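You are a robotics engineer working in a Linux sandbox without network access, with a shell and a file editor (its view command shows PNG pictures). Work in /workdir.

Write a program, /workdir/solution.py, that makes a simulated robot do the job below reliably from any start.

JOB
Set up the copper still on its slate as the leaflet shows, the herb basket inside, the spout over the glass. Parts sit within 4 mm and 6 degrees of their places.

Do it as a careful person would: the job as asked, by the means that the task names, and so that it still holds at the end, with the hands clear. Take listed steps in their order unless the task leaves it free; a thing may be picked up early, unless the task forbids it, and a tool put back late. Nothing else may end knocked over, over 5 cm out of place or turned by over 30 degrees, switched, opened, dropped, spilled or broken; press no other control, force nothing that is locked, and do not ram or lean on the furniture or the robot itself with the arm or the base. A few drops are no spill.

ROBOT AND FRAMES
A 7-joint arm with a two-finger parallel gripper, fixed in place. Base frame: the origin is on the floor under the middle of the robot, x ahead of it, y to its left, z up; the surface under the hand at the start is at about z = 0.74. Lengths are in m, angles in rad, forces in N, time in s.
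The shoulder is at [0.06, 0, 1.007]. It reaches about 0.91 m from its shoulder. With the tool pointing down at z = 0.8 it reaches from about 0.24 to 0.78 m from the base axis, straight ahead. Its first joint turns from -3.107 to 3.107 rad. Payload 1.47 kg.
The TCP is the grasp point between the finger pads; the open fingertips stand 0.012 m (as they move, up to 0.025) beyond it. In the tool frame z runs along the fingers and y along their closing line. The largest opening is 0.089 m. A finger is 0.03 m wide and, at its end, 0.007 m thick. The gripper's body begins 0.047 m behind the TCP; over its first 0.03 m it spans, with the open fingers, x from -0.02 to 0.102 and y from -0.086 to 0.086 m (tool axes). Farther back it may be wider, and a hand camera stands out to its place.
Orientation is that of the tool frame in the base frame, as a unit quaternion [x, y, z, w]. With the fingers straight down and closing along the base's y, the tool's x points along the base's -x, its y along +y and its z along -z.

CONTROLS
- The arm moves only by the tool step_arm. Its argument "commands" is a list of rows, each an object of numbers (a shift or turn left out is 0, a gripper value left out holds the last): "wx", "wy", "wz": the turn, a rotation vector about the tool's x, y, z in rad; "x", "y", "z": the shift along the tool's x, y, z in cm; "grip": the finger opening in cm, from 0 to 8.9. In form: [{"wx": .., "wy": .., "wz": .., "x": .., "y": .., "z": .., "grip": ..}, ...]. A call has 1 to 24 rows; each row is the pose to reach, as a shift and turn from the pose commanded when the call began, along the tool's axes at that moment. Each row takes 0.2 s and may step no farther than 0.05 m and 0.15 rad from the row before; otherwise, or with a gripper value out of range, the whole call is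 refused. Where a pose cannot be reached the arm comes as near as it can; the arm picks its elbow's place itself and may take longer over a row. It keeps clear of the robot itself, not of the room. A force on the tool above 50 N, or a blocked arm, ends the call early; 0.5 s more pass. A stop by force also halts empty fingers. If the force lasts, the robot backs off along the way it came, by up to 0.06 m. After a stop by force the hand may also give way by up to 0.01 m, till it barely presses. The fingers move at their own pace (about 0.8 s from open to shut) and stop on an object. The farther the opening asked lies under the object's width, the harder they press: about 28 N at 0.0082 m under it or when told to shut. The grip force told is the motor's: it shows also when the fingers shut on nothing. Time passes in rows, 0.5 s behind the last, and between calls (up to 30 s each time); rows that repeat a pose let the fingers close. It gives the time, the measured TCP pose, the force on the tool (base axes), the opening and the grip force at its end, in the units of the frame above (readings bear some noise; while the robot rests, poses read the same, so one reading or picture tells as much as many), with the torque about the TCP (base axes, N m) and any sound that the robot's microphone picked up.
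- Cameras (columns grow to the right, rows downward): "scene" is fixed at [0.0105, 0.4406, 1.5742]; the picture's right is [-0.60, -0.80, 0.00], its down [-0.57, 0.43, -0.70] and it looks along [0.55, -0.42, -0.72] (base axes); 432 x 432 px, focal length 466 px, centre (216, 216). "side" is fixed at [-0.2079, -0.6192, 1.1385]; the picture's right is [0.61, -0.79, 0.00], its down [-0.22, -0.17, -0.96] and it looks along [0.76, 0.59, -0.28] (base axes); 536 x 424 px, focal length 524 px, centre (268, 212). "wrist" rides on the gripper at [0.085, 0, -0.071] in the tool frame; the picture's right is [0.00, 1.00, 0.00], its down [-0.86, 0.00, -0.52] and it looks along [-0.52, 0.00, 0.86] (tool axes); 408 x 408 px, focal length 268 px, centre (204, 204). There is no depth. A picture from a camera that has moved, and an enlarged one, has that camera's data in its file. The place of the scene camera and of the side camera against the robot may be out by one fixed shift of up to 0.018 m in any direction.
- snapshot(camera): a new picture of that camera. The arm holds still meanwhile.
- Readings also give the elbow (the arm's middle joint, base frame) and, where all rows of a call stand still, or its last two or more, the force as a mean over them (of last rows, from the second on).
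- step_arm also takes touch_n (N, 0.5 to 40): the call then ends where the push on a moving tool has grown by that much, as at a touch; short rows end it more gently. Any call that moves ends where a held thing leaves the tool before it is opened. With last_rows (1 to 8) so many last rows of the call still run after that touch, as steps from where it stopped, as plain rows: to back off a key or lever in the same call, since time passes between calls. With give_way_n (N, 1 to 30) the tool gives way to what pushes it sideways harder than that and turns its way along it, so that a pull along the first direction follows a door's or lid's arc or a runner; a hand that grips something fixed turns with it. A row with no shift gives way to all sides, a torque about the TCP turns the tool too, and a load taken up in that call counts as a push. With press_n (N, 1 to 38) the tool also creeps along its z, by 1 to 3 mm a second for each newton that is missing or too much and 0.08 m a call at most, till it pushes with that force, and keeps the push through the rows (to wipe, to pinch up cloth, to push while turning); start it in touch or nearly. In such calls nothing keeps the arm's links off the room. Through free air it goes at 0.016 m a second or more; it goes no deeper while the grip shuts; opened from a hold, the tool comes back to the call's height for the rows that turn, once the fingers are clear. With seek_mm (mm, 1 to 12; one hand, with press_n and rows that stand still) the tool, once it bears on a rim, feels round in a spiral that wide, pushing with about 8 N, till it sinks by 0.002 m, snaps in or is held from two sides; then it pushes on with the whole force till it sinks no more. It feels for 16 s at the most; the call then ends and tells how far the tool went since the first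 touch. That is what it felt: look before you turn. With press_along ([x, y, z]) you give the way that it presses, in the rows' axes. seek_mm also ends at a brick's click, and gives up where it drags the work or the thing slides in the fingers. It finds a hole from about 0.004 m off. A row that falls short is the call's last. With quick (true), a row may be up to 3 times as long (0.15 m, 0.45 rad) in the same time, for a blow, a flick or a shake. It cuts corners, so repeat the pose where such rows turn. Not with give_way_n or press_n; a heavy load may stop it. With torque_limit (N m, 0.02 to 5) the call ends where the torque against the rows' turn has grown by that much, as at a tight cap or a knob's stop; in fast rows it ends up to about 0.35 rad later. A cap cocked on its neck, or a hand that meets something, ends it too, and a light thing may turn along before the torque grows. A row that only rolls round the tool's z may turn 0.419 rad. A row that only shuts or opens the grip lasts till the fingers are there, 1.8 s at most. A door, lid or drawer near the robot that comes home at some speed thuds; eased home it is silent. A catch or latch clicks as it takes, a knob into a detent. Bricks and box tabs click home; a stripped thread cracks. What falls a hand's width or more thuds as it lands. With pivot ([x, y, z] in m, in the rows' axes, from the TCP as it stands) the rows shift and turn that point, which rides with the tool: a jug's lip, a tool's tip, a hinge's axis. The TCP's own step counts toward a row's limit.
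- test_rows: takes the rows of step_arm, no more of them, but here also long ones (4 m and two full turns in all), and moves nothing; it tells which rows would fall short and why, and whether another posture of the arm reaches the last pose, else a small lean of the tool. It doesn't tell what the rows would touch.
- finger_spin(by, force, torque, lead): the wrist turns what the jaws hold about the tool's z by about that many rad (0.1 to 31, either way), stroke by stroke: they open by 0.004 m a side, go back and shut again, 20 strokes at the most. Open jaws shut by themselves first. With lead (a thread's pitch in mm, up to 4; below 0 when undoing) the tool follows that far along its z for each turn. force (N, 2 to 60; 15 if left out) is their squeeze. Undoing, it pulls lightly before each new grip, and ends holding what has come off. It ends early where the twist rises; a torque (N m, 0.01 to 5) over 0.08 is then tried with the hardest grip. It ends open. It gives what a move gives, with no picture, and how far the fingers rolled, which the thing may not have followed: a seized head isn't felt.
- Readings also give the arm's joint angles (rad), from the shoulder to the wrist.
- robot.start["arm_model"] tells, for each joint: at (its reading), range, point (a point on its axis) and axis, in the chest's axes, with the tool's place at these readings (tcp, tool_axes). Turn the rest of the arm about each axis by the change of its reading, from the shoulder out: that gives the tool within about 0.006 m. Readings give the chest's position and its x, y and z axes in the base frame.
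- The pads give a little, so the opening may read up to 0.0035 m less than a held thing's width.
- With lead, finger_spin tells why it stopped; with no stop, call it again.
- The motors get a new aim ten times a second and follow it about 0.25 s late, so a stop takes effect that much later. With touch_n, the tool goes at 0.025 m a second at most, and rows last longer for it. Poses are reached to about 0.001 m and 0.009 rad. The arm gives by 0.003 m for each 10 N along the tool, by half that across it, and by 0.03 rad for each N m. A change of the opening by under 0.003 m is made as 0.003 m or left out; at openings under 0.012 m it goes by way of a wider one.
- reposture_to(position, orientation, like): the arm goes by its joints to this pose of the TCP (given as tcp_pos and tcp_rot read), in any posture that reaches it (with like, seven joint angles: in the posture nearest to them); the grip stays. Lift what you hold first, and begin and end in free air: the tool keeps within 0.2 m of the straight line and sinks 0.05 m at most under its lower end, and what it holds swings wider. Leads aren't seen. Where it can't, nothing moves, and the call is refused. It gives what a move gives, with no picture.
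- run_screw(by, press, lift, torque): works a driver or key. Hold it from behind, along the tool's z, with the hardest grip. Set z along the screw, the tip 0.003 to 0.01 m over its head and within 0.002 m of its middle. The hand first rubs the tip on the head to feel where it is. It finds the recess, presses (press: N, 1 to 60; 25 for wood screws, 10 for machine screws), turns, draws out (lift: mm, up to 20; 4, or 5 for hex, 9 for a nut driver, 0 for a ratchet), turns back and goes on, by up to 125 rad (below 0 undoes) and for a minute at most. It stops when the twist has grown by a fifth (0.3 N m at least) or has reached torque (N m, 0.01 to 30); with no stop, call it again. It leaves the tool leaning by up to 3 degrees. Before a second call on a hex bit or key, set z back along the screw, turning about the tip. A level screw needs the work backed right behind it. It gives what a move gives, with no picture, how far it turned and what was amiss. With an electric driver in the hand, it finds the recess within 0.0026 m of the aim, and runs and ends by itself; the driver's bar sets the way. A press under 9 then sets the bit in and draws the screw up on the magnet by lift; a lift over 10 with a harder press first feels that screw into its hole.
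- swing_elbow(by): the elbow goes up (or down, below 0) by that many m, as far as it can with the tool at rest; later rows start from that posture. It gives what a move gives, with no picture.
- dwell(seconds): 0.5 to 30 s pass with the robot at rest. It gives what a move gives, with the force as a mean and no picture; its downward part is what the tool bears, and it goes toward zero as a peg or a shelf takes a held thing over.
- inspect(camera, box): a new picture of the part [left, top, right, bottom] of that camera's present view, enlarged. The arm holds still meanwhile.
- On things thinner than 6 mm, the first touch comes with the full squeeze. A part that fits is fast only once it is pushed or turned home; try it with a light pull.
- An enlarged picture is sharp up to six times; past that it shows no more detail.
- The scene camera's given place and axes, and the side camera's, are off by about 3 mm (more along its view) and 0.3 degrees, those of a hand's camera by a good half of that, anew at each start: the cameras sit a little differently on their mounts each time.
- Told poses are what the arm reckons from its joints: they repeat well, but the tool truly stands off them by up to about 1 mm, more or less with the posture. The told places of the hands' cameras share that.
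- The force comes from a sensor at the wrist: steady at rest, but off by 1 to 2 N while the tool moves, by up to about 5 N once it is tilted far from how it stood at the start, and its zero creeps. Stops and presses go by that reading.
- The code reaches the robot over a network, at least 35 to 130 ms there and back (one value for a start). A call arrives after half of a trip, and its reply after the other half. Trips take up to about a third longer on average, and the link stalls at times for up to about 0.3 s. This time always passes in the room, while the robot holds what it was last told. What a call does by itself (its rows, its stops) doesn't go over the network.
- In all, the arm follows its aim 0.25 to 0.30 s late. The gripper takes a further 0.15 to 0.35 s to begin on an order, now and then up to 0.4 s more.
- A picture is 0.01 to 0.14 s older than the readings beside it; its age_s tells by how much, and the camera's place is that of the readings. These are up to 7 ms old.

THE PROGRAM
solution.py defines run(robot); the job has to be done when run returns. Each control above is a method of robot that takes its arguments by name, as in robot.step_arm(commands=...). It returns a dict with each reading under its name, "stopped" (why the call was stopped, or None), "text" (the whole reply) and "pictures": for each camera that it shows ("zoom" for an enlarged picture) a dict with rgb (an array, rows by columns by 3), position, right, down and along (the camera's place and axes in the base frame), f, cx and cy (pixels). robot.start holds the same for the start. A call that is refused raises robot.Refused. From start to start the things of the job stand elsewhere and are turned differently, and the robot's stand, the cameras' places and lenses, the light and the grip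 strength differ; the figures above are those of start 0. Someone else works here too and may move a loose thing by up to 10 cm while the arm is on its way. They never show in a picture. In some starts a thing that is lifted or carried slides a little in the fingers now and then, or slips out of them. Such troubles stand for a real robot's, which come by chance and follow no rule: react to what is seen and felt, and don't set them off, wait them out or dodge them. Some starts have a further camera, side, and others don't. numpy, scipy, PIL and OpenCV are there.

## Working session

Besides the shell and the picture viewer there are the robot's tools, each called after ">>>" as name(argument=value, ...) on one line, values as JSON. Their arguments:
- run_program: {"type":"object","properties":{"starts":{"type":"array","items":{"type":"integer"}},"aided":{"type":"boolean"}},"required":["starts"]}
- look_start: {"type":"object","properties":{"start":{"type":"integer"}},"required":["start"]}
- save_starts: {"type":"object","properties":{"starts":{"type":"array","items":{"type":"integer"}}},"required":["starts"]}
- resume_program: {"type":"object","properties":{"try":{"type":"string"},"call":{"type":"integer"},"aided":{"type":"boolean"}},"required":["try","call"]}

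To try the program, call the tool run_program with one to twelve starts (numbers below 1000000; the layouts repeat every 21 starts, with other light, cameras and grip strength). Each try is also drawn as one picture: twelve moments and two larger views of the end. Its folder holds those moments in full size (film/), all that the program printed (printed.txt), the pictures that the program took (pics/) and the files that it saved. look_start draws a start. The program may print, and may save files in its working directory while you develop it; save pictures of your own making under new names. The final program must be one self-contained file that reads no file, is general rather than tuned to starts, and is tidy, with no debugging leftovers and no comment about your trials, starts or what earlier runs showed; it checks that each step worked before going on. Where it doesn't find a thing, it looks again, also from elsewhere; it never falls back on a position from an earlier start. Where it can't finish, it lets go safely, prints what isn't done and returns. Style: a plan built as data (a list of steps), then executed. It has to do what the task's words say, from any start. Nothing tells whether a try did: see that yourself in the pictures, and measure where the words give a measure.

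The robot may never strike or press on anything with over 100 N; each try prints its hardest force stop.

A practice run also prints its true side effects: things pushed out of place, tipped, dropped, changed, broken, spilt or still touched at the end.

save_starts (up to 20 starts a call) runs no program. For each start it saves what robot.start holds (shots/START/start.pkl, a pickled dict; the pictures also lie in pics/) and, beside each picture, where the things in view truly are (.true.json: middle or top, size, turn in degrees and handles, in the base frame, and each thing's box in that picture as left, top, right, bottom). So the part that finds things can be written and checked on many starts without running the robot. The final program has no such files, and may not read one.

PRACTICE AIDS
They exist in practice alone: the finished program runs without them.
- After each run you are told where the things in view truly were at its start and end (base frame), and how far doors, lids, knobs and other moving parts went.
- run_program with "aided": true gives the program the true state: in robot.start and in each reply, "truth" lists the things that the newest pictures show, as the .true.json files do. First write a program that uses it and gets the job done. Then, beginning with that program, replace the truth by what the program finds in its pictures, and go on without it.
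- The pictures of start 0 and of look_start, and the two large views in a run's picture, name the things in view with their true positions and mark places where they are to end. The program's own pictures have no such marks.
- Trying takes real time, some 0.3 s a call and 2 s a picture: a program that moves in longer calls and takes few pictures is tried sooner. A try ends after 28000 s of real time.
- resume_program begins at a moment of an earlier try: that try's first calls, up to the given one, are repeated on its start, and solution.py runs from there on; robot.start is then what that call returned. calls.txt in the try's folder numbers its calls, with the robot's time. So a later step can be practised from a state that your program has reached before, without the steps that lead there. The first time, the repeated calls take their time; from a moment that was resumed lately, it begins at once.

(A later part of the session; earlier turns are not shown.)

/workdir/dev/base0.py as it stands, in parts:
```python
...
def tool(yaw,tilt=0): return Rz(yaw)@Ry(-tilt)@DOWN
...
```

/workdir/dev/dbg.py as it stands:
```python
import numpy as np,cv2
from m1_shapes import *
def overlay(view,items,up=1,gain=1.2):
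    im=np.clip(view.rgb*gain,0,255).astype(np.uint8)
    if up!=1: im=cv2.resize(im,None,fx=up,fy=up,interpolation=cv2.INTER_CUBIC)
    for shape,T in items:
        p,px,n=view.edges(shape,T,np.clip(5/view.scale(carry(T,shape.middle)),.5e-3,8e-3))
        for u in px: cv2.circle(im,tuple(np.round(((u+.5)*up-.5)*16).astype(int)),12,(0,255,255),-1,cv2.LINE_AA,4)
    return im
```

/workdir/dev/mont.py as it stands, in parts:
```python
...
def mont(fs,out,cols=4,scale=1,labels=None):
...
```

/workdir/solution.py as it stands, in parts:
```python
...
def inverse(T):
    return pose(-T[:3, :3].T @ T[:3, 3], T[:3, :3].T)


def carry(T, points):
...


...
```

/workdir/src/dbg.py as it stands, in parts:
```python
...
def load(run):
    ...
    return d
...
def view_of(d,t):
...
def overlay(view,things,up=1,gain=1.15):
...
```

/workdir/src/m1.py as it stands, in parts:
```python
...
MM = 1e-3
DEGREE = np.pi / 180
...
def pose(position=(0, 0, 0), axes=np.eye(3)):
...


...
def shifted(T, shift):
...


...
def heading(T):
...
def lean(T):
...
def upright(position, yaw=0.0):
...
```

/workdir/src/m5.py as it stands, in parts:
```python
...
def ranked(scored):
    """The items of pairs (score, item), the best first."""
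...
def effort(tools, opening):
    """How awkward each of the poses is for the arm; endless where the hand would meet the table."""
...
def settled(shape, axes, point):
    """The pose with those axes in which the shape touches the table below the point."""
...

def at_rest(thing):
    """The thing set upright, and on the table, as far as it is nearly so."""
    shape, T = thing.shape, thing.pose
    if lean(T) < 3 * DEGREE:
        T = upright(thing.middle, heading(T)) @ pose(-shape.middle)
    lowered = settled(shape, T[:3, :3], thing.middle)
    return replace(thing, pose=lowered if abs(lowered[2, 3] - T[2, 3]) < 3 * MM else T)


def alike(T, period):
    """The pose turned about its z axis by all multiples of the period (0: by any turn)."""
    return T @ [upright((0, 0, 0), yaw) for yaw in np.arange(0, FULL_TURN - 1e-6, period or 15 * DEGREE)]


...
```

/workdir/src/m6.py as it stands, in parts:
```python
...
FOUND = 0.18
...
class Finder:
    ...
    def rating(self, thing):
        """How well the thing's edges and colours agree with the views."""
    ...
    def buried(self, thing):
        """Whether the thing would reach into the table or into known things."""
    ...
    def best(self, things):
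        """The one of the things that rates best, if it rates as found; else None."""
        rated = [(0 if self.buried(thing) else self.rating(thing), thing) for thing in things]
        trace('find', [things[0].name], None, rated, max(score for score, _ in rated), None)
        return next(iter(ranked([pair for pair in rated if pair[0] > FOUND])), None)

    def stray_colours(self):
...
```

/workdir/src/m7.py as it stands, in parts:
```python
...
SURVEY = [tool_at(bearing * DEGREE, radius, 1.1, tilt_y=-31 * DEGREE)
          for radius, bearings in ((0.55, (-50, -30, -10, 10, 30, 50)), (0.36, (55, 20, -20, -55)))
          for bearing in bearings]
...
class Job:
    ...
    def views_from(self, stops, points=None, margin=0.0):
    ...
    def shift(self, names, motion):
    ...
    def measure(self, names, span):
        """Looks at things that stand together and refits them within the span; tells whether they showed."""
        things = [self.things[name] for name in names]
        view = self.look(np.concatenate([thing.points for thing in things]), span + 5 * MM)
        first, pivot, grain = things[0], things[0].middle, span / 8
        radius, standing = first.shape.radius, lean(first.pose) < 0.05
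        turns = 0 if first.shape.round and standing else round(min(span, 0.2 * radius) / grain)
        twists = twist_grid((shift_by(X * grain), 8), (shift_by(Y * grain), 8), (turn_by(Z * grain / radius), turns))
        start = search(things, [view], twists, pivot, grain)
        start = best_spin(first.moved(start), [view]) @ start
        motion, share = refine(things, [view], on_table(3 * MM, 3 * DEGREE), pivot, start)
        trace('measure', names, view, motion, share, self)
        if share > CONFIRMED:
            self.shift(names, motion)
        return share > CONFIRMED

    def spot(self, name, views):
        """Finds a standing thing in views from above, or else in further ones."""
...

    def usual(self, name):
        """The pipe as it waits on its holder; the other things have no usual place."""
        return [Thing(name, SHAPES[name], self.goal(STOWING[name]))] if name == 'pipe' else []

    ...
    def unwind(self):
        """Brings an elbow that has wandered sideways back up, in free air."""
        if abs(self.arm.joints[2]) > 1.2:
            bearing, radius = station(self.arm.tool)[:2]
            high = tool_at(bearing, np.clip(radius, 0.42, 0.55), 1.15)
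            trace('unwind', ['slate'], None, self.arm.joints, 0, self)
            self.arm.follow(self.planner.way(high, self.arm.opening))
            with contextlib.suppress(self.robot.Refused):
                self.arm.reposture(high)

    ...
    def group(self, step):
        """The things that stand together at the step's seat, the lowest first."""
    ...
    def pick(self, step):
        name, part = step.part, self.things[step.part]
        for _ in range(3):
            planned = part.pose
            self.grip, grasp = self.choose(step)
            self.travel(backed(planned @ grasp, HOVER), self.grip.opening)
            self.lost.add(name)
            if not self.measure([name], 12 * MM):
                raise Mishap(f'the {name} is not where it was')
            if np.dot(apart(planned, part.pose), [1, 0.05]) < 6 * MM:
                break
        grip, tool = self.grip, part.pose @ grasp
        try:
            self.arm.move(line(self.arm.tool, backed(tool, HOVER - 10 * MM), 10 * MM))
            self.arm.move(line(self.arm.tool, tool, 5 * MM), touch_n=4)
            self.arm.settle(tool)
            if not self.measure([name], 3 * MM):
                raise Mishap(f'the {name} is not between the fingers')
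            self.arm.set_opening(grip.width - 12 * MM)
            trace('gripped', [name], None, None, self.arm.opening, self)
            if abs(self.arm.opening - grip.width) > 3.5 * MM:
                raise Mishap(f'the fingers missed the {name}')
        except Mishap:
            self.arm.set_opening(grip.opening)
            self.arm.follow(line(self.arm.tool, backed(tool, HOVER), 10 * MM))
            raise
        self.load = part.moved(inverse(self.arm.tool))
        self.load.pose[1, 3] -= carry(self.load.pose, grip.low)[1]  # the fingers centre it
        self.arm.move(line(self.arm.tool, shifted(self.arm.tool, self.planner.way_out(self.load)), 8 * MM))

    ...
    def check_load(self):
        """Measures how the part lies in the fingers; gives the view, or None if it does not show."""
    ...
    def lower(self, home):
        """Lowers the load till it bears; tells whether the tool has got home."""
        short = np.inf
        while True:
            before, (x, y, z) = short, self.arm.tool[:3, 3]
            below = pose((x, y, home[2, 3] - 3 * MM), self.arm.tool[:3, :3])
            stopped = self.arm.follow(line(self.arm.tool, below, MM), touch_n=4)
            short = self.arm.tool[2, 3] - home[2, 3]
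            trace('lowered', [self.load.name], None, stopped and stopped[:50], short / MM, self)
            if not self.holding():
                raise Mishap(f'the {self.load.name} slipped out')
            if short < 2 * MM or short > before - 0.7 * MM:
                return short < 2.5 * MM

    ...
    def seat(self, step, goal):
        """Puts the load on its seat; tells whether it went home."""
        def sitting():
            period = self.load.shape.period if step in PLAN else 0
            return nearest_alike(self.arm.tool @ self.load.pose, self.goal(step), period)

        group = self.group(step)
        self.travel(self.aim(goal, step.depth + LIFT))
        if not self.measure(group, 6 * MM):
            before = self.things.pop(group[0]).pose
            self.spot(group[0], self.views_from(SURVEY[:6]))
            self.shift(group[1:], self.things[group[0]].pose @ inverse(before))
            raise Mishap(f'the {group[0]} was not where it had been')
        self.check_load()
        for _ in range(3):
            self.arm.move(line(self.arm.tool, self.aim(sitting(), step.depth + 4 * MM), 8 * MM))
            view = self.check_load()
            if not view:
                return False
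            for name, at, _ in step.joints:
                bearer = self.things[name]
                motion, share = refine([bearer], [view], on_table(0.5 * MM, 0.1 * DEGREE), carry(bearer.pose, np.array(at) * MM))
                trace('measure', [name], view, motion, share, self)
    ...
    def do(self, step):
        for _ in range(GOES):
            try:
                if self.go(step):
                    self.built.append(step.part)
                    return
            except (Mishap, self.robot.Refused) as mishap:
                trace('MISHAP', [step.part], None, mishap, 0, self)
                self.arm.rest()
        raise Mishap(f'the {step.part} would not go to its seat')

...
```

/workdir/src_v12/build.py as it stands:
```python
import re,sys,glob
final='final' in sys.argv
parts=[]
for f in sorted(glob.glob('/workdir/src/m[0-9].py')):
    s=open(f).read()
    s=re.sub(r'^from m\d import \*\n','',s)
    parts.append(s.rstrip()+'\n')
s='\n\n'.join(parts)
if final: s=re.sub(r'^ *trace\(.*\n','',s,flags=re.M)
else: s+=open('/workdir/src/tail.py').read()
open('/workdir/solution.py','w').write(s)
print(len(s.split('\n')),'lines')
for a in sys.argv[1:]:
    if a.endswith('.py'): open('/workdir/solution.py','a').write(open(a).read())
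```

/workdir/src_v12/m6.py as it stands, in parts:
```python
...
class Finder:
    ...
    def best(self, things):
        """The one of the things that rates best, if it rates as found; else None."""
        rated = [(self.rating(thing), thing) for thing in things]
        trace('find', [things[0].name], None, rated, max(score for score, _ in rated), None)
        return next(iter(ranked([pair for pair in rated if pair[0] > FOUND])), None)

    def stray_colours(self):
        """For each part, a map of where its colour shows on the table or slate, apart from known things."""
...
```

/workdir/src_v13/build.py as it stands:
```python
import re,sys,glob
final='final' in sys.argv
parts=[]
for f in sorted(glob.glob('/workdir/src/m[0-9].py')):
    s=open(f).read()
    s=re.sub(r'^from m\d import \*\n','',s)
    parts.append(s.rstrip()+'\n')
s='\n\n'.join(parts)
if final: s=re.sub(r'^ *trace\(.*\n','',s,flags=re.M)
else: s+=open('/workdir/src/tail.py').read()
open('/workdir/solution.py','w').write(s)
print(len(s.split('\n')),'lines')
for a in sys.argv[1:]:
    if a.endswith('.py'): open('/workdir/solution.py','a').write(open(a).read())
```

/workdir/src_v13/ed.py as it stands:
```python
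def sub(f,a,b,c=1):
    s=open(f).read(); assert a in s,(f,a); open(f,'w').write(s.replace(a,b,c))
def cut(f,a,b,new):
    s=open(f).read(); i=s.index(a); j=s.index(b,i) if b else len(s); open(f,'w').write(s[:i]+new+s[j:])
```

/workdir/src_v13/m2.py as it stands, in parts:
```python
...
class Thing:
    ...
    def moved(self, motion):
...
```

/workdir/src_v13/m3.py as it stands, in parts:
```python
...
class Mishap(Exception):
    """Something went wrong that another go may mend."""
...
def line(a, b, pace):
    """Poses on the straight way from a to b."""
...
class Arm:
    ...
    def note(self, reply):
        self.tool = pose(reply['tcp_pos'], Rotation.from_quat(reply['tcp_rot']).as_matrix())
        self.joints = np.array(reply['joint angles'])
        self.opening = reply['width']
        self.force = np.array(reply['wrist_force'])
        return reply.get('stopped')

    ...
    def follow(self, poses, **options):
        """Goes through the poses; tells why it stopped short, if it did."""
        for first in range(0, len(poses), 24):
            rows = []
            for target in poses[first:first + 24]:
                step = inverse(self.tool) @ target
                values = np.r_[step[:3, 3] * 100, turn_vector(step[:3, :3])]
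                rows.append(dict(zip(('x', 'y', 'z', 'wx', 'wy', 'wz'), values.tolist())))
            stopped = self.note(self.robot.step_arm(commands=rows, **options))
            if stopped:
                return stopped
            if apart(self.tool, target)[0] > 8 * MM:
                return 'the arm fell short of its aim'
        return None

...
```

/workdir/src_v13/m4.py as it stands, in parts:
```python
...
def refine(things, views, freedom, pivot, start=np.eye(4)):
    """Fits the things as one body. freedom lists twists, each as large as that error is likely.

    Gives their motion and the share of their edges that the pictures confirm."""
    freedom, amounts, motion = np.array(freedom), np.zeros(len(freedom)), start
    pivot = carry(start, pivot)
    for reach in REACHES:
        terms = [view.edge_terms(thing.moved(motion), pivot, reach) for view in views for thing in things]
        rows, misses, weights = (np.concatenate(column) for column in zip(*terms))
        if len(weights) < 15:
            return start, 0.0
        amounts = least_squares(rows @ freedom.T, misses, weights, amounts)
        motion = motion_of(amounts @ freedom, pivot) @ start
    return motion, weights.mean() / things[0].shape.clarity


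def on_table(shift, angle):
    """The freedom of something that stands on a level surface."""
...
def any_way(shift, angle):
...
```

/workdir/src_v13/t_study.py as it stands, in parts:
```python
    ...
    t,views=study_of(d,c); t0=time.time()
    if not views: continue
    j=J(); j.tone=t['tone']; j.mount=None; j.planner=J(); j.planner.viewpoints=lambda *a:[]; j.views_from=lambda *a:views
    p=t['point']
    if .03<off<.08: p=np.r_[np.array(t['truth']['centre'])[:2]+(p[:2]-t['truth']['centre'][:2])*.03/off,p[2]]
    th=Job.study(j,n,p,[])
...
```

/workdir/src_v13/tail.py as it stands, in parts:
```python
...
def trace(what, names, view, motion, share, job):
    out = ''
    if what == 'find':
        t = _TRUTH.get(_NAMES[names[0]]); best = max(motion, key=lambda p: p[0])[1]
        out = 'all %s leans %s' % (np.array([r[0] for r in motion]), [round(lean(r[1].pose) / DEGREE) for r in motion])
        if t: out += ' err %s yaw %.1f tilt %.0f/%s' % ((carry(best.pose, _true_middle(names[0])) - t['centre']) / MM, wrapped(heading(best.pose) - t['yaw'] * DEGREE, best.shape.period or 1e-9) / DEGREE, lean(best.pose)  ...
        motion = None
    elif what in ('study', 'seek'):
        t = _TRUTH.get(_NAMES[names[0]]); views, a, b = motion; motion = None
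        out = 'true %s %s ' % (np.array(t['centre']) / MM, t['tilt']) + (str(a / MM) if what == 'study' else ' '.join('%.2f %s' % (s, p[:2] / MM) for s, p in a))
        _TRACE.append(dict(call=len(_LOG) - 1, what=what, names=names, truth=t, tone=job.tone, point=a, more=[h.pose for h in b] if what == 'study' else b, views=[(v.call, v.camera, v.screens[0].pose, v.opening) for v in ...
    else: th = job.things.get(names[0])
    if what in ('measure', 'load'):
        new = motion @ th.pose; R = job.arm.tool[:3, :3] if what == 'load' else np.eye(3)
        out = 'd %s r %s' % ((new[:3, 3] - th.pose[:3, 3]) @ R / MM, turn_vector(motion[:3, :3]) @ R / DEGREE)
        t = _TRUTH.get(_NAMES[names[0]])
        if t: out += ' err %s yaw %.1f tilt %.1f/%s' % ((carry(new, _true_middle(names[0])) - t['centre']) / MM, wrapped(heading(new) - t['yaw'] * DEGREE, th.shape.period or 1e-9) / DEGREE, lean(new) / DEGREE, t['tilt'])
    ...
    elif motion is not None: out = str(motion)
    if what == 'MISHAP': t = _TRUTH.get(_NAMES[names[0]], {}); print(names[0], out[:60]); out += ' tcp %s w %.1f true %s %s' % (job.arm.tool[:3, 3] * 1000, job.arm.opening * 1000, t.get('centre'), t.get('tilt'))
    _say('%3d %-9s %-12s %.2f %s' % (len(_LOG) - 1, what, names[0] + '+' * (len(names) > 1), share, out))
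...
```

```bash
cd /workdir/src && cat > /tmp/v.py <<'EOF'
import sys; sys.path.insert(0,'/workdir/src')
from dbg import *
d=load('20_21'); t=[t for t in d['trace'] if t['call']==312][0]; v,th=view_of(d,t)
p=th['dome']
ims=[overlay(v,[p]),overlay(v,[p.moved(t['motion'])]),overlay(v,[])]
print(refine([p],[v],on_table(3*MM,3*DEGREE),p.middle))
mont(ims,'/workdir/pics/m.png',3,1,['studied','measured','plain'])
d=load('20_14')
for c in range(433,448):
    n,kw,r=d['log'][c]; print(c,n,len(kw.get('commands',[])),np.round(r.get('tcp_pos',0),3),np.round(r.get('elbow',0),3),np.round(r.get('joint angles',0),2),np.round(r.get('wrist_force',0),1),(r.get('stopped') or '')[:40])
EOF
python /tmp/v.py
```

```text
(array([[ 1., -0.,  0., -0.],
       [ 0.,  1.,  0., -0.],
       [ 0.,  0.,  1.,  0.],
       [ 0.,  0.,  0.,  1.]]), np.float64(0.33716134665453934))
433 inspect 0 0 0 0 0 
434 step_arm 22 [ 0.61 -0.45  0.89] [ 0.17 -0.24  1.13] [-1.31  1.05  1.11  1.25 -1.04  1.13 -1.58] [ 0.2 -0.8  0. ] 
435 dwell 0 [ 0.61 -0.45  0.89] [ 0.17 -0.24  1.13] [-1.32  1.05  1.11  1.25 -1.04  1.13 -1.58] [ 0.2 -0.7  0.1] 
436 inspect 0 0 0 0 0 
437 step_arm 23 [ 0.55 -0.51  0.8 ] [ 0.01 -0.28  0.93] [-1.93  1.8   1.28  1.7  -0.93  0.01 -0.92] [-0.5 -0.4  0.5] 
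438 step_arm 1 [ 0.55 -0.51  0.8 ] [ 0.01 -0.28  0.93] [-1.93  1.8   1.28  1.7  -0.93  0.01 -0.91] [-0.5 -0.2  0.3] 
439 dwell 0 [ 0.55 -0.51  0.8 ] [ 0.01 -0.28  0.93] [-1.93  1.8   1.28  1.7  -0.93  0.01 -0.91] [-0.5 -0.3  0.3] 
440 inspect 0 0 0 0 0 
441 step_arm 1 [ 0.56 -0.51  0.8 ] [ 0.01 -0.28  0.92] [-1.92  1.81  1.28  1.68 -0.93  0.01 -0.92] [-0.8 -0.2  0.2] stopped in row 1: the arm was blocked; t
442 step_arm 1 [ 0.56 -0.51  0.8 ] [ 0.01 -0.28  0.92] [-1.92  1.8   1.28  1.68 -0.93  0.01 -0.92] [-0.9 -0.2  0.4] 
443 step_arm 1 [ 0.55 -0.51  0.8 ] [ 0.01 -0.28  0.93] [-1.93  1.8   1.28  1.7  -0.93  0.01 -0.92] [-0.4 -0.6  0.2] 
444 dwell 0 [ 0.55 -0.51  0.8 ] [ 0.01 -0.28  0.93] [-1.93  1.8   1.28  1.7  -0.93  0.02 -0.92] [-0.4 -0.4  0.1] 
445 step_arm 24 [ 0.44 -0.39  1.15] [ 0.12 -0.17  1.25] [-1.51  0.55  1.2   1.06 -0.53  1.82  0.28] [-0.2 -0.5  0.5] 
446 step_arm 1 [ 0.44 -0.4   1.15] [ 0.12 -0.17  1.24] [-1.48  0.57  1.18  1.03 -0.53  1.84  0.29] [ 0.1 -0.5  0.6] 
447 reposture_to 0 [ 0.44 -0.39  1.15] [ 0.16 -0.11  1.26] [-0.78  0.35 -0.02  1.06  0.01  1.74 -0.01] [ 0.2 -0.4  0.2] 
```

View /workdir/pics/m.png

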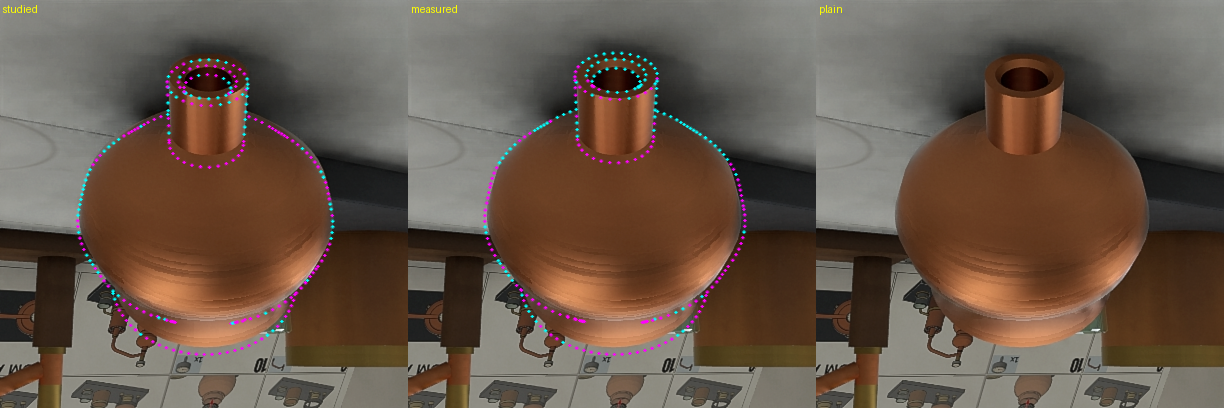

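```bash
cd /workdir/src && python - <<'EOF'
from ed import *
cut('m5.py','def at_rest(thing):','def alike(','''def at_rest(thing):
    """The thing set upright, and on the table, as far as it is nearly so."""
    if lean(thing.pose) > 3 * DEGREE:
        return thing
    T = upright(thing.middle, heading(thing.pose)) @ pose(-thing.shape.middle)
    lowered = settled(thing.shape, T[:3, :3], thing.middle)
    return replace(thing, pose=lowered if abs(lowered[2, 3] - T[2, 3]) < 3 * MM else T)


''')
sub('m7.py',"""        motion, share = refine(things, [view], on_table(3 * MM, 3 * DEGREE), pivot, start)
        trace('measure', names""","""        freedom = on_table(3 * MM, 3 * DEGREE) + ([] if standing else any_way(0.5 * MM, 0.5 * DEGREE))
        motion, share = refine(things, [view], freedom, pivot, start)
        trace('measure', names""")
EOF
python build.py; cat > /tmp/v.py <<'EOF'
import sys,glob; sys.path.insert(0,'/workdir/src')
from dbg import *
for f in sorted(glob.glob('/workdir/runs/0(19|20)*/log.pkl'.replace('(19|20)','19'))+glob.glob('/workdir/runs/020*/log.pkl')):
    d=pickle.load(open(f,'rb')); J=np.array([r['joint angles'] for n,k,r in d['log'][3:] if 'joint angles' in r]); E=np.array([r['elbow'] for n,k,r in d['log'][3:] if 'elbow' in r])
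    print(f.split('/')[-2],'max j3 %.2f'%abs(J[:,2]).max(),'max j2 %.2f'%J[:,1].max(),'min elbow z %.2f'%E[:,2].min(),'unwinds',sum(n=='reposture_to' for n,k,r in d['log'])-1)
d=load('20_21'); t=[t for t in d['trace'] if t['call']==312][0]; v,th=view_of(d,t)
p=th['dome']; p.pose=shifted(p.pose,-Z*2.1*MM)
print(refine([p],[v],on_table(3*MM,3*DEGREE)+any_way(.5*MM,.5*DEGREE),p.middle)[1])
EOF
python /tmp/v.py; grep -h "measure" ../runs/020*/trace.txt | awk '{split($NF,a,"/"); if (a[2]>8) print $3,$4,$NF}' | sort | awk '{k=$1" "; s[k]=s[k]" "$2"("$3")"} END{for(k in s) print k,s[k]}'
```

```text
1821 lines
019_start21 max j3 0.77 max j2 0.91 min elbow z 1.15 unwinds 0
019_start27 max j3 0.77 max j2 1.03 min elbow z 1.11 unwinds 0
019_start28 max j3 1.17 max j2 1.16 min elbow z 1.08 unwinds 0
019_start32 max j3 0.80 max j2 1.09 min elbow z 1.10 unwinds 0
019_start33 max j3 1.12 max j2 1.07 min elbow z 1.11 unwinds 0
019_start34 max j3 1.23 max j2 1.08 min elbow z 1.11 unwinds 1
019_start35 max j3 0.80 max j2 1.27 min elbow z 1.04 unwinds 0
019_start36 max j3 0.79 max j2 1.15 min elbow z 1.08 unwinds 0
019_start37 max j3 0.80 max j2 1.08 min elbow z 1.10 unwinds 0
019_start38 max j3 0.94 max j2 1.15 min elbow z 1.08 unwinds 0
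020_start12 max j3 1.00 max j2 1.20 min elbow z 1.07 unwinds 0
020_start14 max j3 1.28 max j2 1.81 min elbow z 0.92 unwinds 1
020_start16 max j3 1.35 max j2 1.21 min elbow z 1.07 unwinds 1
020_start21 max j3 1.16 max j2 1.15 min elbow z 1.09 unwinds 0
020_start27 max j3 2.27 max j2 1.20 min elbow z 1.06 unwinds 2
020_start3 max j3 2.06 max j2 1.24 min elbow z 0.91 unwinds 2
020_start5 max j3 2.60 max j2 1.32 min elbow z 1.04 unwinds 6
020_start8 max j3 1.25 max j2 1.73 min elbow z 0.94 unwinds 1
0.7540144081637138
thermometer   0.62(90.8/90) 0.66(90.8/90) 0.69(56.4/57) 0.71(90.3/90) 0.72(90.3/90) 0.74(90.3/90) 0.75(90.3/90) 0.76(179.7/180) 0.79(180.0/180) 0.79(56.9/57) 0.80(179.6/180) 0.80(56.4/57) 0.85(179.6/180) 0.85(56.9/57) 0.89(180.0/180)
trivet   0.70(90.0/90) 0.79(179.9/180) 0.84(179.9/180) 0.86(90.0/90)
dome   0.37(121.7/122) 0.37(121.7/122) 0.37(121.8/122) 0.37(121.8/122) 0.37(121.9/122) 0.46(122.7/123) 0.47(122.9/123) 0.47(76.2/76) 0.55(122.7/123) 0.56(123.0/123) 0.60(123.0/123) 0.61(122.9/123) 0.62(76.2/76) 0.63(76.4/76) 0.77(76.4/76)
basket   0.70(83.4/84) 0.70(83.8/84) 0.71(83.4/84) 0.72(83.7/84) 0.73(135.7/135) 0.75(83.7/84) 0.77(135.7/135) 0.77(83.8/84) 0.79(84.1/84) 0.79(84.3/84) 0.80(84.1/84) 0.81(84.1/84) 0.83(84.3/84) 0.85(84.1/84)
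```

```bash
cd /workdir/src && python - <<'EOF'
from ed import *
sub('m7.py',"abs(self.arm.joints[2]) > 1.2","abs(self.arm.joints[2]) > 1.0")
sub('m7.py',"""        name, part = step.part, self.things[step.part]
        for _ in range(3):""","""        name, part = step.part, self.things[step.part]
        self.lost.add(name)
        for _ in range(3):""")
sub('m7.py',"""self.grip.opening)
            self.lost.add(name)
            if not self.measure""","""self.grip.opening)
            if not self.measure""")
EOF
python build.py final; awk 'length>120{print FILENAME": "FNR": "length": "$0}' m[1-7].py | grep -v "trace(" | cut -c1-200; python -m pyflakes ../solution.py 2>&1 | head; python - <<'EOF'
import ast,re
s=open('/workdir/solution.py').read(); t=ast.parse(s)
names=set()
for n in ast.walk(t):
    if isinstance(n,(ast.FunctionDef,ast.ClassDef)): names.add(n.name)
    if isinstance(n,ast.Name) and isinstance(n.ctx,ast.Store): names.add(n.id)
    if isinstance(n,ast.Attribute) and isinstance(n.ctx,ast.Store): names.add(n.attr)
    if isinstance(n,ast.alias): names.add(n.name.split('.')[-1] if not n.asname else n.asname)
    if isinstance(n,ast.arg): names.add(n.arg)
print([n for n in names if len(re.findall(r'\b'+n+r'\b',s))<2])
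for f in ast.walk(t):
    if isinstance(f,ast.FunctionDef):
        st={n.id for n in ast.walk(f) if isinstance(n,ast.Name) and isinstance(n.ctx,ast.Store)}|{a.arg for a in f.args.args}|{h.name for h in ast.walk(f) if isinstance(h,ast.ExceptHandler) and h.name}
        ld={n.id for n in ast.walk(f) if isinstance(n,ast.Name) and isinstance(n.ctx,ast.Load)}
        u=st-ld-{'_','self'}
        if u: print(f.name,u)
EOF
grep -n "#" ../solution.py | grep -v "^.*# ----" | cut -c1-170
```

```text
1744 lines
m5.py: 185: 127:                 options.append((cost + effort(destination.poses @ grasp, grip.opening).min(initial=np.inf), cost, grip, grasp))
m7.py: 380: 129:                 motion, share = refine([bearer], [view], on_table(0.5 * MM, 0.1 * DEGREE), carry(bearer.pose, np.array(at) * MM))
python3.13: No module named pyflakes
['run', 'force']
lower {'z', 'stopped'}
do {'mishap'}
90:# A solid gives its signed distance from points, its skin (points and normals)
91:# and the edges that an eye sees on it (points and directions).
228:        self.clarity = 0.75 if solids[0].colour == 'glass' else 1.0  # how much of its edges can show
391:PAD = np.array([(x, 0, z) for x in range(-14, 15, 2) for z in range(-29, 0, 2)]) * MM  # from the fingertip's middle
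489:        self.lowest[3] = 0.68  # keeps the elbow short of straight
576:# Log tones against the table's (brightness, red over green, green over blue) and their spreads.
692:# A twist is a shift and a turn (six numbers); a motion is the matrix that moves a pose by it.
813:        terms.append((np.c_[rows @ own.T, by_mount], misses, weights * 0.05))  # a view errs as a whole
824:GOOD_ENOUGH = 1.1  # a search ends where its cost cannot fall by more
857:# All but the first grip of a part serve only when it has fallen.
872:# The pot's spout and the pipe's socket tell best how these lie in the fingers, so they should face the camera.
1187:            yaws = yaws[abs(wrapped(yaws + 90 * DEGREE)) < 45 * DEGREE]  # it faces the robot
1248:        kinds = {name: SHAPES[name].solids[0].colour.replace('steel', 'detail') for name in GRIPS}  # the table is grey
1304:AXES = np.array([(-80, 0, 0), (40, 0, 0), (106, 0, 0)]) * MM  # where the parts stack up on the slate
1307:# These two cannot stand on the table. Righted, they hang in a socket, turned any way, for a new grasp.
1313:# From these stops the hand's camera looks straight down.
1572:        self.load.pose[1, 3] -= carry(self.load.pose, grip.low)[1]  # the fingers centre it
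1672:                if lean(goal) < 0.05 and destination.step is not STOWING['pipe']:  # the pipe sags there
1682:        if self.arm.tool[2, 2] > -np.cos(25 * DEGREE):  # a tilted hand sees too little of the top
```

```bash
cd /workdir/src && python - <<'EOF'
from ed import *
sub('m3.py',"        self.force = np.array(reply['wrist_force'])\n","")
sub('m5.py',"""                options.append((cost + effort(destination.poses @ grasp, grip.opening).min(initial=np.inf), cost, grip, grasp))
""","""                hope = cost + effort(destination.poses @ grasp, grip.opening).min(initial=np.inf)
                options.append((hope, cost, grip, grasp))
""")
sub('m7.py',"""                motion, share = refine([bearer], [view], on_table(0.5 * MM, 0.1 * DEGREE), carry(bearer.pose, np.array(at) * MM))
""","""                joint = carry(bearer.pose, np.array(at) * MM)
                motion, share = refine([bearer], [view], on_table(0.5 * MM, 0.1 * DEGREE), joint)
""")
sub('m7.py',"""            before, (x, y, z) = short, self.arm.tool[:3, 3]
            below = pose((x, y, home[2, 3] - 3 * MM), self.arm.tool[:3, :3])
            stopped = self.arm.follow(line(self.arm.tool, below, MM), touch_n=4)
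            short = self.arm.tool[2, 3] - home[2, 3]
            trace('lowered', [self.load.name], None, stopped and stopped[:50], short / MM, self)
""","""            below = shifted(self.arm.tool, Z * (home[2, 3] - 3 * MM - self.arm.tool[2, 3]))
            self.arm.follow(line(self.arm.tool, below, MM), touch_n=4)
            before, short = short, self.arm.tool[2, 3] - home[2, 3]
            trace('lowered', [self.load.name], None, None, short / MM, self)
""")
sub('m7.py',"""                trace('MISHAP', [step.part], None, mishap, 0, self)
""","""                trace('MISHAP', [step.part], None, mishap, 0, self)
                print(f'Setback with the {step.part}: {mishap}.')
""")
sub('m3.py',"""            if stopped:
                return stopped
""","""            if stopped:
                return stopped.partition(';')[0]
""")
sub('tail.py',"print(names[0], out[:60]); ","")
# guards
sub('m4.py',"""    freedom, amounts, motion = np.array(freedom), np.zeros(len(freedom)), start
""","""    if not views:
        return start, 0.0
    freedom, amounts, motion = np.array(freedom), np.zeros(len(freedom)), start
""")
sub('m6.py',"""        rated = [(0 if self.buried(thing) else self.rating(thing), thing) for thing in things]
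        trace('find', [things[0].name], None, rated, max(score for score, _ in rated), None)
        return next(iter(ranked([pair for pair in rated if pair[0] > FOUND])), None)
""","""        rated = [(self.rating(thing), thing) for thing in things]
        trace('find', [things[0].name], None, rated, max(score for score, _ in rated), None)
        found = ranked([pair for pair in rated if pair[0] > FOUND])
        return next(itertools.filterfalse(self.buried, found), None)
""")
cut('m7.py',"            before = self.things.pop(group[0]).pose","        self.check_load()\n        for _ in range(3):","""            self.refind(group)
            raise Mishap(f'the {group[0]} was not where it had been')
""")
sub('m7.py',"""    def usual(self, name):""","""    def refind(self, group):
        \"\"\"Finds the lowest of a group anew, and takes the others to have moved with it.\"\"\"
        base = self.things.pop(group[0])
        try:
            self.spot(base.name, self.views_from(SURVEY[:6]))
        finally:
            found = self.things.setdefault(base.name, base)
        self.shift(group[1:], found.pose @ inverse(base.pose))

    def usual(self, name):""")
EOF
python build.py final; awk 'length>120' ../solution.py; sed -n '/def seat/,/def set_down/p' ../solution.py
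```

```text
1755 lines
    def seat(self, step, goal):
        """Puts the load on its seat; tells whether it went home."""
        def sitting():
            period = self.load.shape.period if step in PLAN else 0
            return nearest_alike(self.arm.tool @ self.load.pose, self.goal(step), period)

        group = self.group(step)
        self.travel(self.aim(goal, step.depth + LIFT))
        if not self.measure(group, 6 * MM):
            self.refind(group)
            raise Mishap(f'the {group[0]} was not where it had been')
        self.check_load()
        for _ in range(3):
            self.arm.move(line(self.arm.tool, self.aim(sitting(), step.depth + 4 * MM), 8 * MM))
            view = self.check_load()
            if not view:
                return False
            for name, at, _ in step.joints:
                bearer = self.things[name]
                joint = carry(bearer.pose, np.array(at) * MM)
                motion, share = refine([bearer], [view], on_table(0.5 * MM, 0.1 * DEGREE), joint)
                if share > CONFIRMED:
                    self.shift([name], motion)
            self.arm.settle(self.aim(sitting(), step.depth + 4 * MM))
            if self.lower(self.aim(sitting())):
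                return True
        self.arm.move(line(self.arm.tool, shifted(self.arm.tool, Z * (step.depth + 4 * MM)), 5 * MM))
        return False

    def set_down(self, goal):
```

```bash
cd /workdir && rm -rf src_v14 && cp -r src src_v14 && cp solution.py final_v14.py && grep -nE "trace|truth|open\(|pickle|import " solution.py; python -c "import solution; print('imports fine')"
```

```text
7:import contextlib
8:import functools
9:import itertools
10:from dataclasses import dataclass, replace
12:import cv2
13:import numpy as np
14:from scipy.spatial import ConvexHull
15:from scipy.spatial.transform import Rotation
imports fine
```

>>> run_program(starts=[20,39,40,42,43,44,45,46,47,48], aided=false)

```text
start 20: the program ran to its end; ended at 609 s after 375 calls; force stops 0; side effects: none; picture: runs/021_start20/film.png
truly, at the start (base frame, m): spirit burner middle [0.681, 0.262, 0.759], turned -71.0 degrees; collecting glass middle [0.382, 0.172, 0.762], turned -72.0 degrees; iron trivet middle [0.422, 0.491, 0.768], turned 155.0 degrees; copper boiler middle [0.645, 0.471, 0.779], turned -94.0 degrees; herb basket middle [0.549, 0.507, 0.767], turned 165.0 degrees; onion dome middle [0.481, -0.097, 0.776], turned 110.0 degrees; cooling pot middle [0.466, 0.012, 0.787], turned 175.0 degrees; swan neck pipe middle [0.65, -0.003, 0.803], turned -90.0 degrees; thermometer middle [0.758, 0.006, 0.756], turned 76.0 degrees
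truly, at the end (base frame, m): spirit burner middle [0.549, 0.33, 0.777], turned -71.0 degrees; collecting glass middle [0.551, 0.144, 0.78], turned -43.0 degrees; iron trivet middle [0.548, 0.327, 0.786], turned 150.0 degrees; copper boiler middle [0.55, 0.331, 0.841], turned -109.0 degrees; herb basket middle [0.55, 0.331, 0.873], turned 150.0 degrees; onion dome middle [0.55, 0.33, 0.904], turned 160.0 degrees; cooling pot middle [0.549, 0.192, 0.855], turned -90.0 degrees; swan neck pipe middle [0.55, 0.27, 0.936], turned -90.0 degrees; thermometer middle [0.549, 0.33, 0.98], turned -90.0 degrees
Setback with the pot: stopped in row 4: the held thing left the tool.

start 39: the program ran to its end; ended at 590 s after 373 calls; force stops 0; side effects: none; picture: runs/021_start39/film.png
truly, at the start (base frame, m): spirit burner middle [0.526, 0.069, 0.759], turned 154.0 degrees; collecting glass middle [0.447, -0.009, 0.762], turned 49.0 degrees; iron trivet middle [0.578, 0.435, 0.768], turned 35.0 degrees; copper boiler middle [0.618, 0.299, 0.779], turned -74.0 degrees; herb basket middle [0.798, 0.343, 0.767], turned 120.0 degrees; onion dome middle [0.52, -0.311, 0.776], turned -88.0 degrees; cooling pot middle [0.608, -0.213, 0.787], turned 100.0 degrees; swan neck pipe middle [0.771, -0.175, 0.803], turned -95.0 degrees; thermometer middle [0.536, -0.161, 0.756], turned -88.0 degrees; slate still base middle [0.65, 0.05, 0.778], turned -90.0 degrees
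truly, at the end (base frame, m): spirit burner middle [0.65, 0.13, 0.777], turned 157.0 degrees; collecting glass middle [0.651, -0.055, 0.78], turned -12.0 degrees; iron trivet middle [0.648, 0.133, 0.786], turned 30.0 degrees; copper boiler middle [0.65, 0.129, 0.841], turned -89.0 degrees; herb basket middle [0.65, 0.13, 0.873], turned 105.0 degrees; onion dome middle [0.651, 0.129, 0.904], turned -42.0 degrees; cooling pot middle [0.651, -0.008, 0.855], turned -90.0 degrees; swan neck pipe middle [0.65, 0.07, 0.936], turned -90.0 degrees; thermometer middle [0.65, 0.129, 0.98], turned -91.0 degrees
Setback with the burner: the burner is not between the fingers.

start 40: the program ran to its end; ended at 493 s after 332 calls; force stops 0; side effects: none; picture: runs/021_start40/film.png
truly, at the start (base frame, m): spirit burner middle [0.672, 0.011, 0.759], turned -134.0 degrees; collecting glass middle [0.468, -0.365, 0.762], turned 40.0 degrees; iron trivet middle [0.389, 0.184, 0.768], turned -63.0 degrees; copper boiler middle [0.654, 0.198, 0.779], turned 20.0 degrees; herb basket middle [0.374, 0.041, 0.767], turned 53.0 degrees; onion dome middle [0.565, -0.276, 0.776], turned 38.0 degrees; cooling pot middle [0.373, -0.064, 0.787], turned -179.0 degrees; swan neck pipe middle [0.683, -0.306, 0.803], turned -96.0 degrees; thermometer middle [0.657, -0.163, 0.756], turned -156.0 degrees; slate still base middle [0.55, -0.05, 0.778], turned -90.0 degrees
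truly, at the end (base frame, m): spirit burner middle [0.549, 0.03, 0.777], turned -133.0 degrees; collecting glass middle [0.55, -0.156, 0.78], turned 25.0 degrees; iron trivet middle [0.553, 0.03, 0.786], turned -90.0 degrees; copper boiler middle [0.55, 0.03, 0.841], turned 6.0 degrees; herb basket middle [0.55, 0.03, 0.873], turned 53.0 degrees; onion dome middle [0.549, 0.03, 0.904], turned 69.0 degrees; cooling pot middle [0.55, -0.108, 0.855], turned -89.0 degrees; swan neck pipe middle [0.55, -0.029, 0.936], turned -89.0 degrees; thermometer middle [0.549, 0.03, 0.98], turned -91.0 degrees; slate still base middle [0.55, -0.05, 0.778], turned -90.0 degrees

start 42: the program ran to its end; ended at 640 s after 415 calls; force stops 0; side effects: none; picture: runs/021_start42/film.png
truly, at the start (base frame, m): spirit burner middle [0.679, -0.042, 0.759], turned 141.0 degrees; collecting glass middle [0.654, 0.032, 0.762], turned 6.0 degrees; iron trivet middle [0.549, 0.267, 0.768], turned -89.0 degrees; copper boiler middle [0.712, 0.326, 0.779], turned 48.0 degrees; herb basket middle [0.686, 0.181, 0.767], turned 105.0 degrees; onion dome middle [0.459, -0.399, 0.776], turned -54.0 degrees; cooling pot middle [0.357, 0.009, 0.787], turned 173.0 degrees; swan neck pipe middle [0.716, -0.198, 0.803], turned -87.0 degrees; thermometer middle [0.598, -0.389, 0.756], turned 26.0 degrees; slate still base middle [0.55, 0.0, 0.778], turned -90.0 degrees; pipe holder middle [0.717, -0.223, 0.774], turned -87.0 degrees
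truly, at the end (base frame, m): spirit burner middle [0.55, 0.08, 0.777], turned 171.0 degrees; collecting glass middle [0.55, -0.105, 0.78], turned -56.0 degrees; iron trivet middle [0.553, 0.08, 0.786], turned -90.0 degrees; copper boiler middle [0.549, 0.08, 0.841], turned 34.0 degrees; herb basket middle [0.549, 0.079, 0.873], turned 106.0 degrees; onion dome middle [0.549, 0.079, 0.904], turned 4.0 degrees; cooling pot middle [0.55, -0.059, 0.855], turned -91.0 degrees; swan neck pipe middle [0.55, 0.019, 0.936], turned -90.0 degrees; thermometer middle [0.55, 0.079, 0.98], turned -90.0 degrees; slate still base middle [0.55, 0.0, 0.778], turned -90.0 degrees
Setback with the glass: the glass is not between the fingers.
Setback with the basket: stopped in row 4: the held thing left the tool.

start 43: the program ran to its end; ended at 995 s after 416 calls; force stops 0; side effects: none; picture: runs/021_start43/film.png
truly, at the start (base frame, m): spirit burner middle [0.385, -0.156, 0.759], turned 162.0 degrees; collecting glass middle [0.831, -0.297, 0.762], turned -93.0 degrees; iron trivet middle [0.514, 0.179, 0.768], turned -115.0 degrees; copper boiler middle [0.676, 0.167, 0.779], turned -100.0 degrees; herb basket middle [0.663, 0.391, 0.767], turned 77.0 degrees; onion dome middle [0.699, -0.54, 0.776], turned -146.0 degrees; cooling pot middle [0.692, -0.111, 0.787], turned -110.0 degrees; swan neck pipe middle [0.645, -0.307, 0.803], turned -97.0 degrees; thermometer middle [0.48, -0.408, 0.756], turned 75.0 degrees; pipe holder middle [0.641, -0.331, 0.774], turned -97.0 degrees; slate still base middle [0.55, -0.05, 0.778], turned -90.0 degrees
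truly, at the end (base frame, m): spirit burner middle [0.55, 0.031, 0.777], turned -168.0 degrees; collecting glass middle [0.55, -0.156, 0.78], turned 162.0 degrees; iron trivet middle [0.554, 0.031, 0.786], turned -90.0 degrees; copper boiler middle [0.55, 0.03, 0.841], turned -119.0 degrees; herb basket middle [0.87, 0.375, 0.767], turned 71.0 degrees; onion dome middle [0.699, -0.54, 0.776], turned -146.0 degrees; cooling pot middle [0.692, -0.111, 0.787], turned -110.0 degrees; swan neck pipe middle [0.645, -0.307, 0.803], turned -97.0 degrees; thermometer middle [0.48, -0.408, 0.756], turned 75.0 degrees; slate still base middle [0.55, -0.05, 0.778], turned -90.0 degrees
Setback with the basket: stopped in row 11: the held thing left the tool.
Setback with the basket: there is no way to take the basket.
Setback with the basket: there is no way to take the basket.
Setback with the basket: there is no way to take the basket.
Setback with the basket: there is no way to take the basket.
Setback with the basket: there is no way to take the basket.
Setback with the basket: there is no way to take the basket.
Setback with the basket: there is no way to take the basket.
Setback with the basket: there is no way to take the basket.
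Setback with the basket: there is no way to take the basket.
Stopped: the basket would not go to its seat.
Not done: herb basket in the boiler.
Not done: dome on the boiler.
Not done: cooling pot in its stand, spout over the glass.
Not done: pipe in dome and pot.
Not done: thermometer in the pipe.

start 44: the program ran to its end; ended at 873 s after 513 calls; force stops 0; side effects: none; picture: runs/021_start44/film.png
truly, at the start (base frame, m): spirit burner middle [0.404, 0.17, 0.759], turned -25.0 degrees; collecting glass middle [0.677, 0.245, 0.762], turned 145.0 degrees; iron trivet middle [0.481, 0.544, 0.768], turned 100.0 degrees; copper boiler middle [0.638, 0.388, 0.779], turned -90.0 degrees; herb basket middle [0.381, 0.42, 0.767], turned -37.0 degrees; onion dome middle [0.308, 0.068, 0.776], turned 75.0 degrees; cooling pot middle [0.572, -0.098, 0.787], turned -169.0 degrees; swan neck pipe middle [0.665, -0.126, 0.803], turned -89.0 degrees; thermometer middle [0.704, -0.154, 0.756], turned 179.0 degrees; slate still base middle [0.55, 0.15, 0.778], turned -90.0 degrees
truly, at the end (base frame, m): spirit burner middle [0.55, 0.23, 0.777], turned -18.0 degrees; collecting glass middle [0.55, 0.045, 0.78], turned -162.0 degrees; iron trivet middle [0.548, 0.228, 0.786], turned 150.0 degrees; copper boiler middle [0.549, 0.23, 0.841], turned -91.0 degrees; herb basket middle [0.548, 0.23, 0.873], turned -67.0 degrees; onion dome middle [0.549, 0.23, 0.904], turned 90.0 degrees; cooling pot middle [0.55, 0.092, 0.855], turned -90.0 degrees; swan neck pipe middle [0.549, 0.17, 0.936], turned -90.0 degrees; thermometer middle [0.55, 0.231, 0.98], turned -91.0 degrees; slate still base middle [0.55, 0.15, 0.778], turned -90.0 degrees
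Setback with the burner: stopped in row 6: the held thing left the tool.
Setback with the glass: the glass is not where it was.
Setback with the trivet: stopped in row 10: the held thing left the tool.

start 45: the program ran to its end; ended at 522 s after 333 calls; force stops 0; side effects: none; picture: runs/021_start45/film.png
truly, at the start (base frame, m): spirit burner middle [0.696, 0.203, 0.759], turned 155.0 degrees; collecting glass middle [0.566, -0.296, 0.762], turned 84.0 degrees; iron trivet middle [0.429, 0.422, 0.768], turned -102.0 degrees; copper boiler middle [0.721, 0.479, 0.779], turned -116.0 degrees; herb basket middle [0.617, 0.34, 0.767], turned -151.0 degrees; onion dome middle [0.49, -0.188, 0.776], turned 178.0 degrees; cooling pot middle [0.35, 0.012, 0.787], turned -79.0 degrees; swan neck pipe middle [0.67, -0.052, 0.803], turned -95.0 degrees; thermometer middle [0.586, -0.094, 0.756], turned -91.0 degrees; slate still base middle [0.55, 0.1, 0.778], turned -90.0 degrees; pipe holder middle [0.668, -0.077, 0.774], turned -95.0 degrees; copper still leaflet middle [0.851, 0.03, 0.873], turned -91.0 degrees
truly, at the end (base frame, m): spirit burner middle [0.55, 0.179, 0.777], turned 155.0 degrees; collecting glass middle [0.55, -0.006, 0.78], turned 54.0 degrees; iron trivet middle [0.553, 0.18, 0.786], turned -90.0 degrees; copper boiler middle [0.55, 0.18, 0.841], turned -131.0 degrees; herb basket middle [0.55, 0.18, 0.873], turned -166.0 degrees; onion dome middle [0.55, 0.18, 0.904], turned -137.0 degrees; cooling pot middle [0.55, 0.042, 0.855], turned -89.0 degrees; swan neck pipe middle [0.55, 0.121, 0.936], turned -90.0 degrees; thermometer middle [0.55, 0.181, 0.98], turned -91.0 degrees; slate still base middle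 [0.55, 0.1, 0.778], turned -90.0 degrees

start 46: the program ran to its end; ended at 1359 s after 710 calls; force stops 0; side effects: none; picture: runs/021_start46/film.png
truly, at the start (base frame, m): spirit burner middle [0.356, 0.285, 0.759], turned 171.0 degrees; collecting glass middle [0.788, -0.237, 0.762], turned -168.0 degrees; iron trivet middle [0.523, 0.488, 0.768], turned 90.0 degrees; copper boiler middle [0.654, 0.337, 0.779], turned -65.0 degrees; herb basket middle [0.443, 0.28, 0.767], turned -29.0 degrees; onion dome middle [0.473, -0.205, 0.776], turned 135.0 degrees; cooling pot middle [0.348, 0.112, 0.787], turned -171.0 degrees; swan neck pipe middle [0.575, -0.195, 0.803], turned -83.0 degrees; thermometer middle [0.583, -0.377, 0.756], turned 120.0 degrees; slate still base middle [0.55, 0.05, 0.778], turned -90.0 degrees
truly, at the end (base frame, m): spirit burner middle [0.55, 0.13, 0.777], turned 140.0 degrees; collecting glass middle [0.55, -0.056, 0.78], turned 148.0 degrees; iron trivet middle [0.549, 0.133, 0.786], turned 30.0 degrees; copper boiler middle [0.551, 0.13, 0.841], turned -80.0 degrees; herb basket middle [0.551, 0.131, 0.873], turned -67.0 degrees; onion dome middle [0.551, 0.13, 0.904], turned 180.0 degrees; cooling pot middle [0.55, -0.007, 0.855], turned -91.0 degrees; swan neck pipe middle [0.55, 0.07, 0.936], turned -90.0 degrees; thermometer middle [0.55, 0.131, 0.98], turned -94.0 degrees; slate still base middle [0.55, 0.05, 0.778], turned -90.0 degrees
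Setback with the trivet: stopped in row 4: the held thing left the tool.
Setback with the trivet: stopped in row 6: the held thing left the tool.
Setback with the trivet: stopped in row 7: the held thing left the tool.
Setback with the trivet: stopped in row 14: the held thing left the tool.
Setback with the basket: the basket is not where it was.

start 47: the program ran to its end; ended at 571 s after 370 calls; force stops 0; side effects: none; picture: runs/021_start47/film.png
truly, at the start (base frame, m): spirit burner middle [0.446, 0.296, 0.759], turned 65.0 degrees; collecting glass middle [0.763, -0.208, 0.762], turned -150.0 degrees; iron trivet middle [0.437, 0.449, 0.768], turned 79.0 degrees; copper boiler middle [0.682, 0.301, 0.779], turned 98.0 degrees; herb basket middle [0.653, 0.455, 0.767], turned 110.0 degrees; onion dome middle [0.567, -0.389, 0.776], turned 54.0 degrees; cooling pot middle [0.415, -0.127, 0.787], turned -162.0 degrees; swan neck pipe middle [0.669, -0.11, 0.803], turned -89.0 degrees; thermometer middle [0.539, -0.297, 0.756], turned 179.0 degrees; slate still base middle [0.55, 0.1, 0.778], turned -90.0 degrees; pipe holder middle [0.67, -0.135, 0.774], turned -89.0 degrees; copper still leaflet middle [0.856, 0.127, 0.873], turned -92.0 degrees
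truly, at the end (base frame, m): spirit burner middle [0.55, 0.18, 0.777], turned 35.0 degrees; collecting glass middle [0.551, -0.005, 0.78], turned 164.0 degrees; iron trivet middle [0.548, 0.184, 0.786], turned 30.0 degrees; copper boiler middle [0.55, 0.181, 0.841], turned 95.0 degrees; herb basket middle [0.55, 0.181, 0.873], turned 80.0 degrees; onion dome middle [0.55, 0.181, 0.904], turned 99.0 degrees; cooling pot middle [0.55, 0.042, 0.855], turned -89.0 degrees; swan neck pipe middle [0.55, 0.12, 0.936], turned -90.0 degrees; thermometer middle [0.55, 0.18, 0.98], turned -91.0 degrees; slate still base middle [0.55, 0.1, 0.778], turned -90.0 degrees
Setback with the boiler: stopped in row 12: the force on the tool changed by as much as was asked.

start 48: the program ran to its end; ended at 585 s after 378 calls; force stops 0; side effects: none; picture: runs/021_start48/film.png
truly, at the start (base frame, m): spirit burner middle [0.436, 0.312, 0.759], turned -24.0 degrees; collecting glass middle [0.532, -0.287, 0.762], turned -169.0 degrees; iron trivet middle [0.597, 0.201, 0.768], turned -138.0 degrees; copper boiler middle [0.399, 0.134, 0.779], turned 180.0 degrees; herb basket middle [0.688, 0.061, 0.767], turned -100.0 degrees; onion dome middle [0.601, -0.524, 0.776], turned 166.0 degrees; cooling pot middle [0.405, -0.438, 0.787], turned -163.0 degrees; swan neck pipe middle [0.69, -0.218, 0.803], turned -91.0 degrees; thermometer middle [0.5, -0.381, 0.756], turned -80.0 degrees; slate still base middle [0.55, -0.05, 0.778], turned -90.0 degrees; pipe holder middle [0.689, -0.243, 0.774], turned -91.0 degrees
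truly, at the end (base frame, m): spirit burner middle [0.549, 0.031, 0.777], turned -69.0 degrees; collecting glass middle [0.55, -0.156, 0.78], turned 160.0 degrees; iron trivet middle [0.549, 0.028, 0.786], turned 150.0 degrees; copper boiler middle [0.55, 0.031, 0.841], turned 165.0 degrees; herb basket middle [0.551, 0.031, 0.873], turned -105.0 degrees; onion dome middle [0.55, 0.031, 0.904], turned -149.0 degrees; cooling pot middle [0.55, -0.108, 0.855], turned -89.0 degrees; swan neck pipe middle [0.55, -0.029, 0.936], turned -90.0 degrees; thermometer middle [0.55, 0.031, 0.98], turned -90.0 degrees; slate still base middle [0.55, -0.05, 0.778], turned -90.0 degrees
Setback with the basket: stopped in row 4: the held thing left the tool.
```

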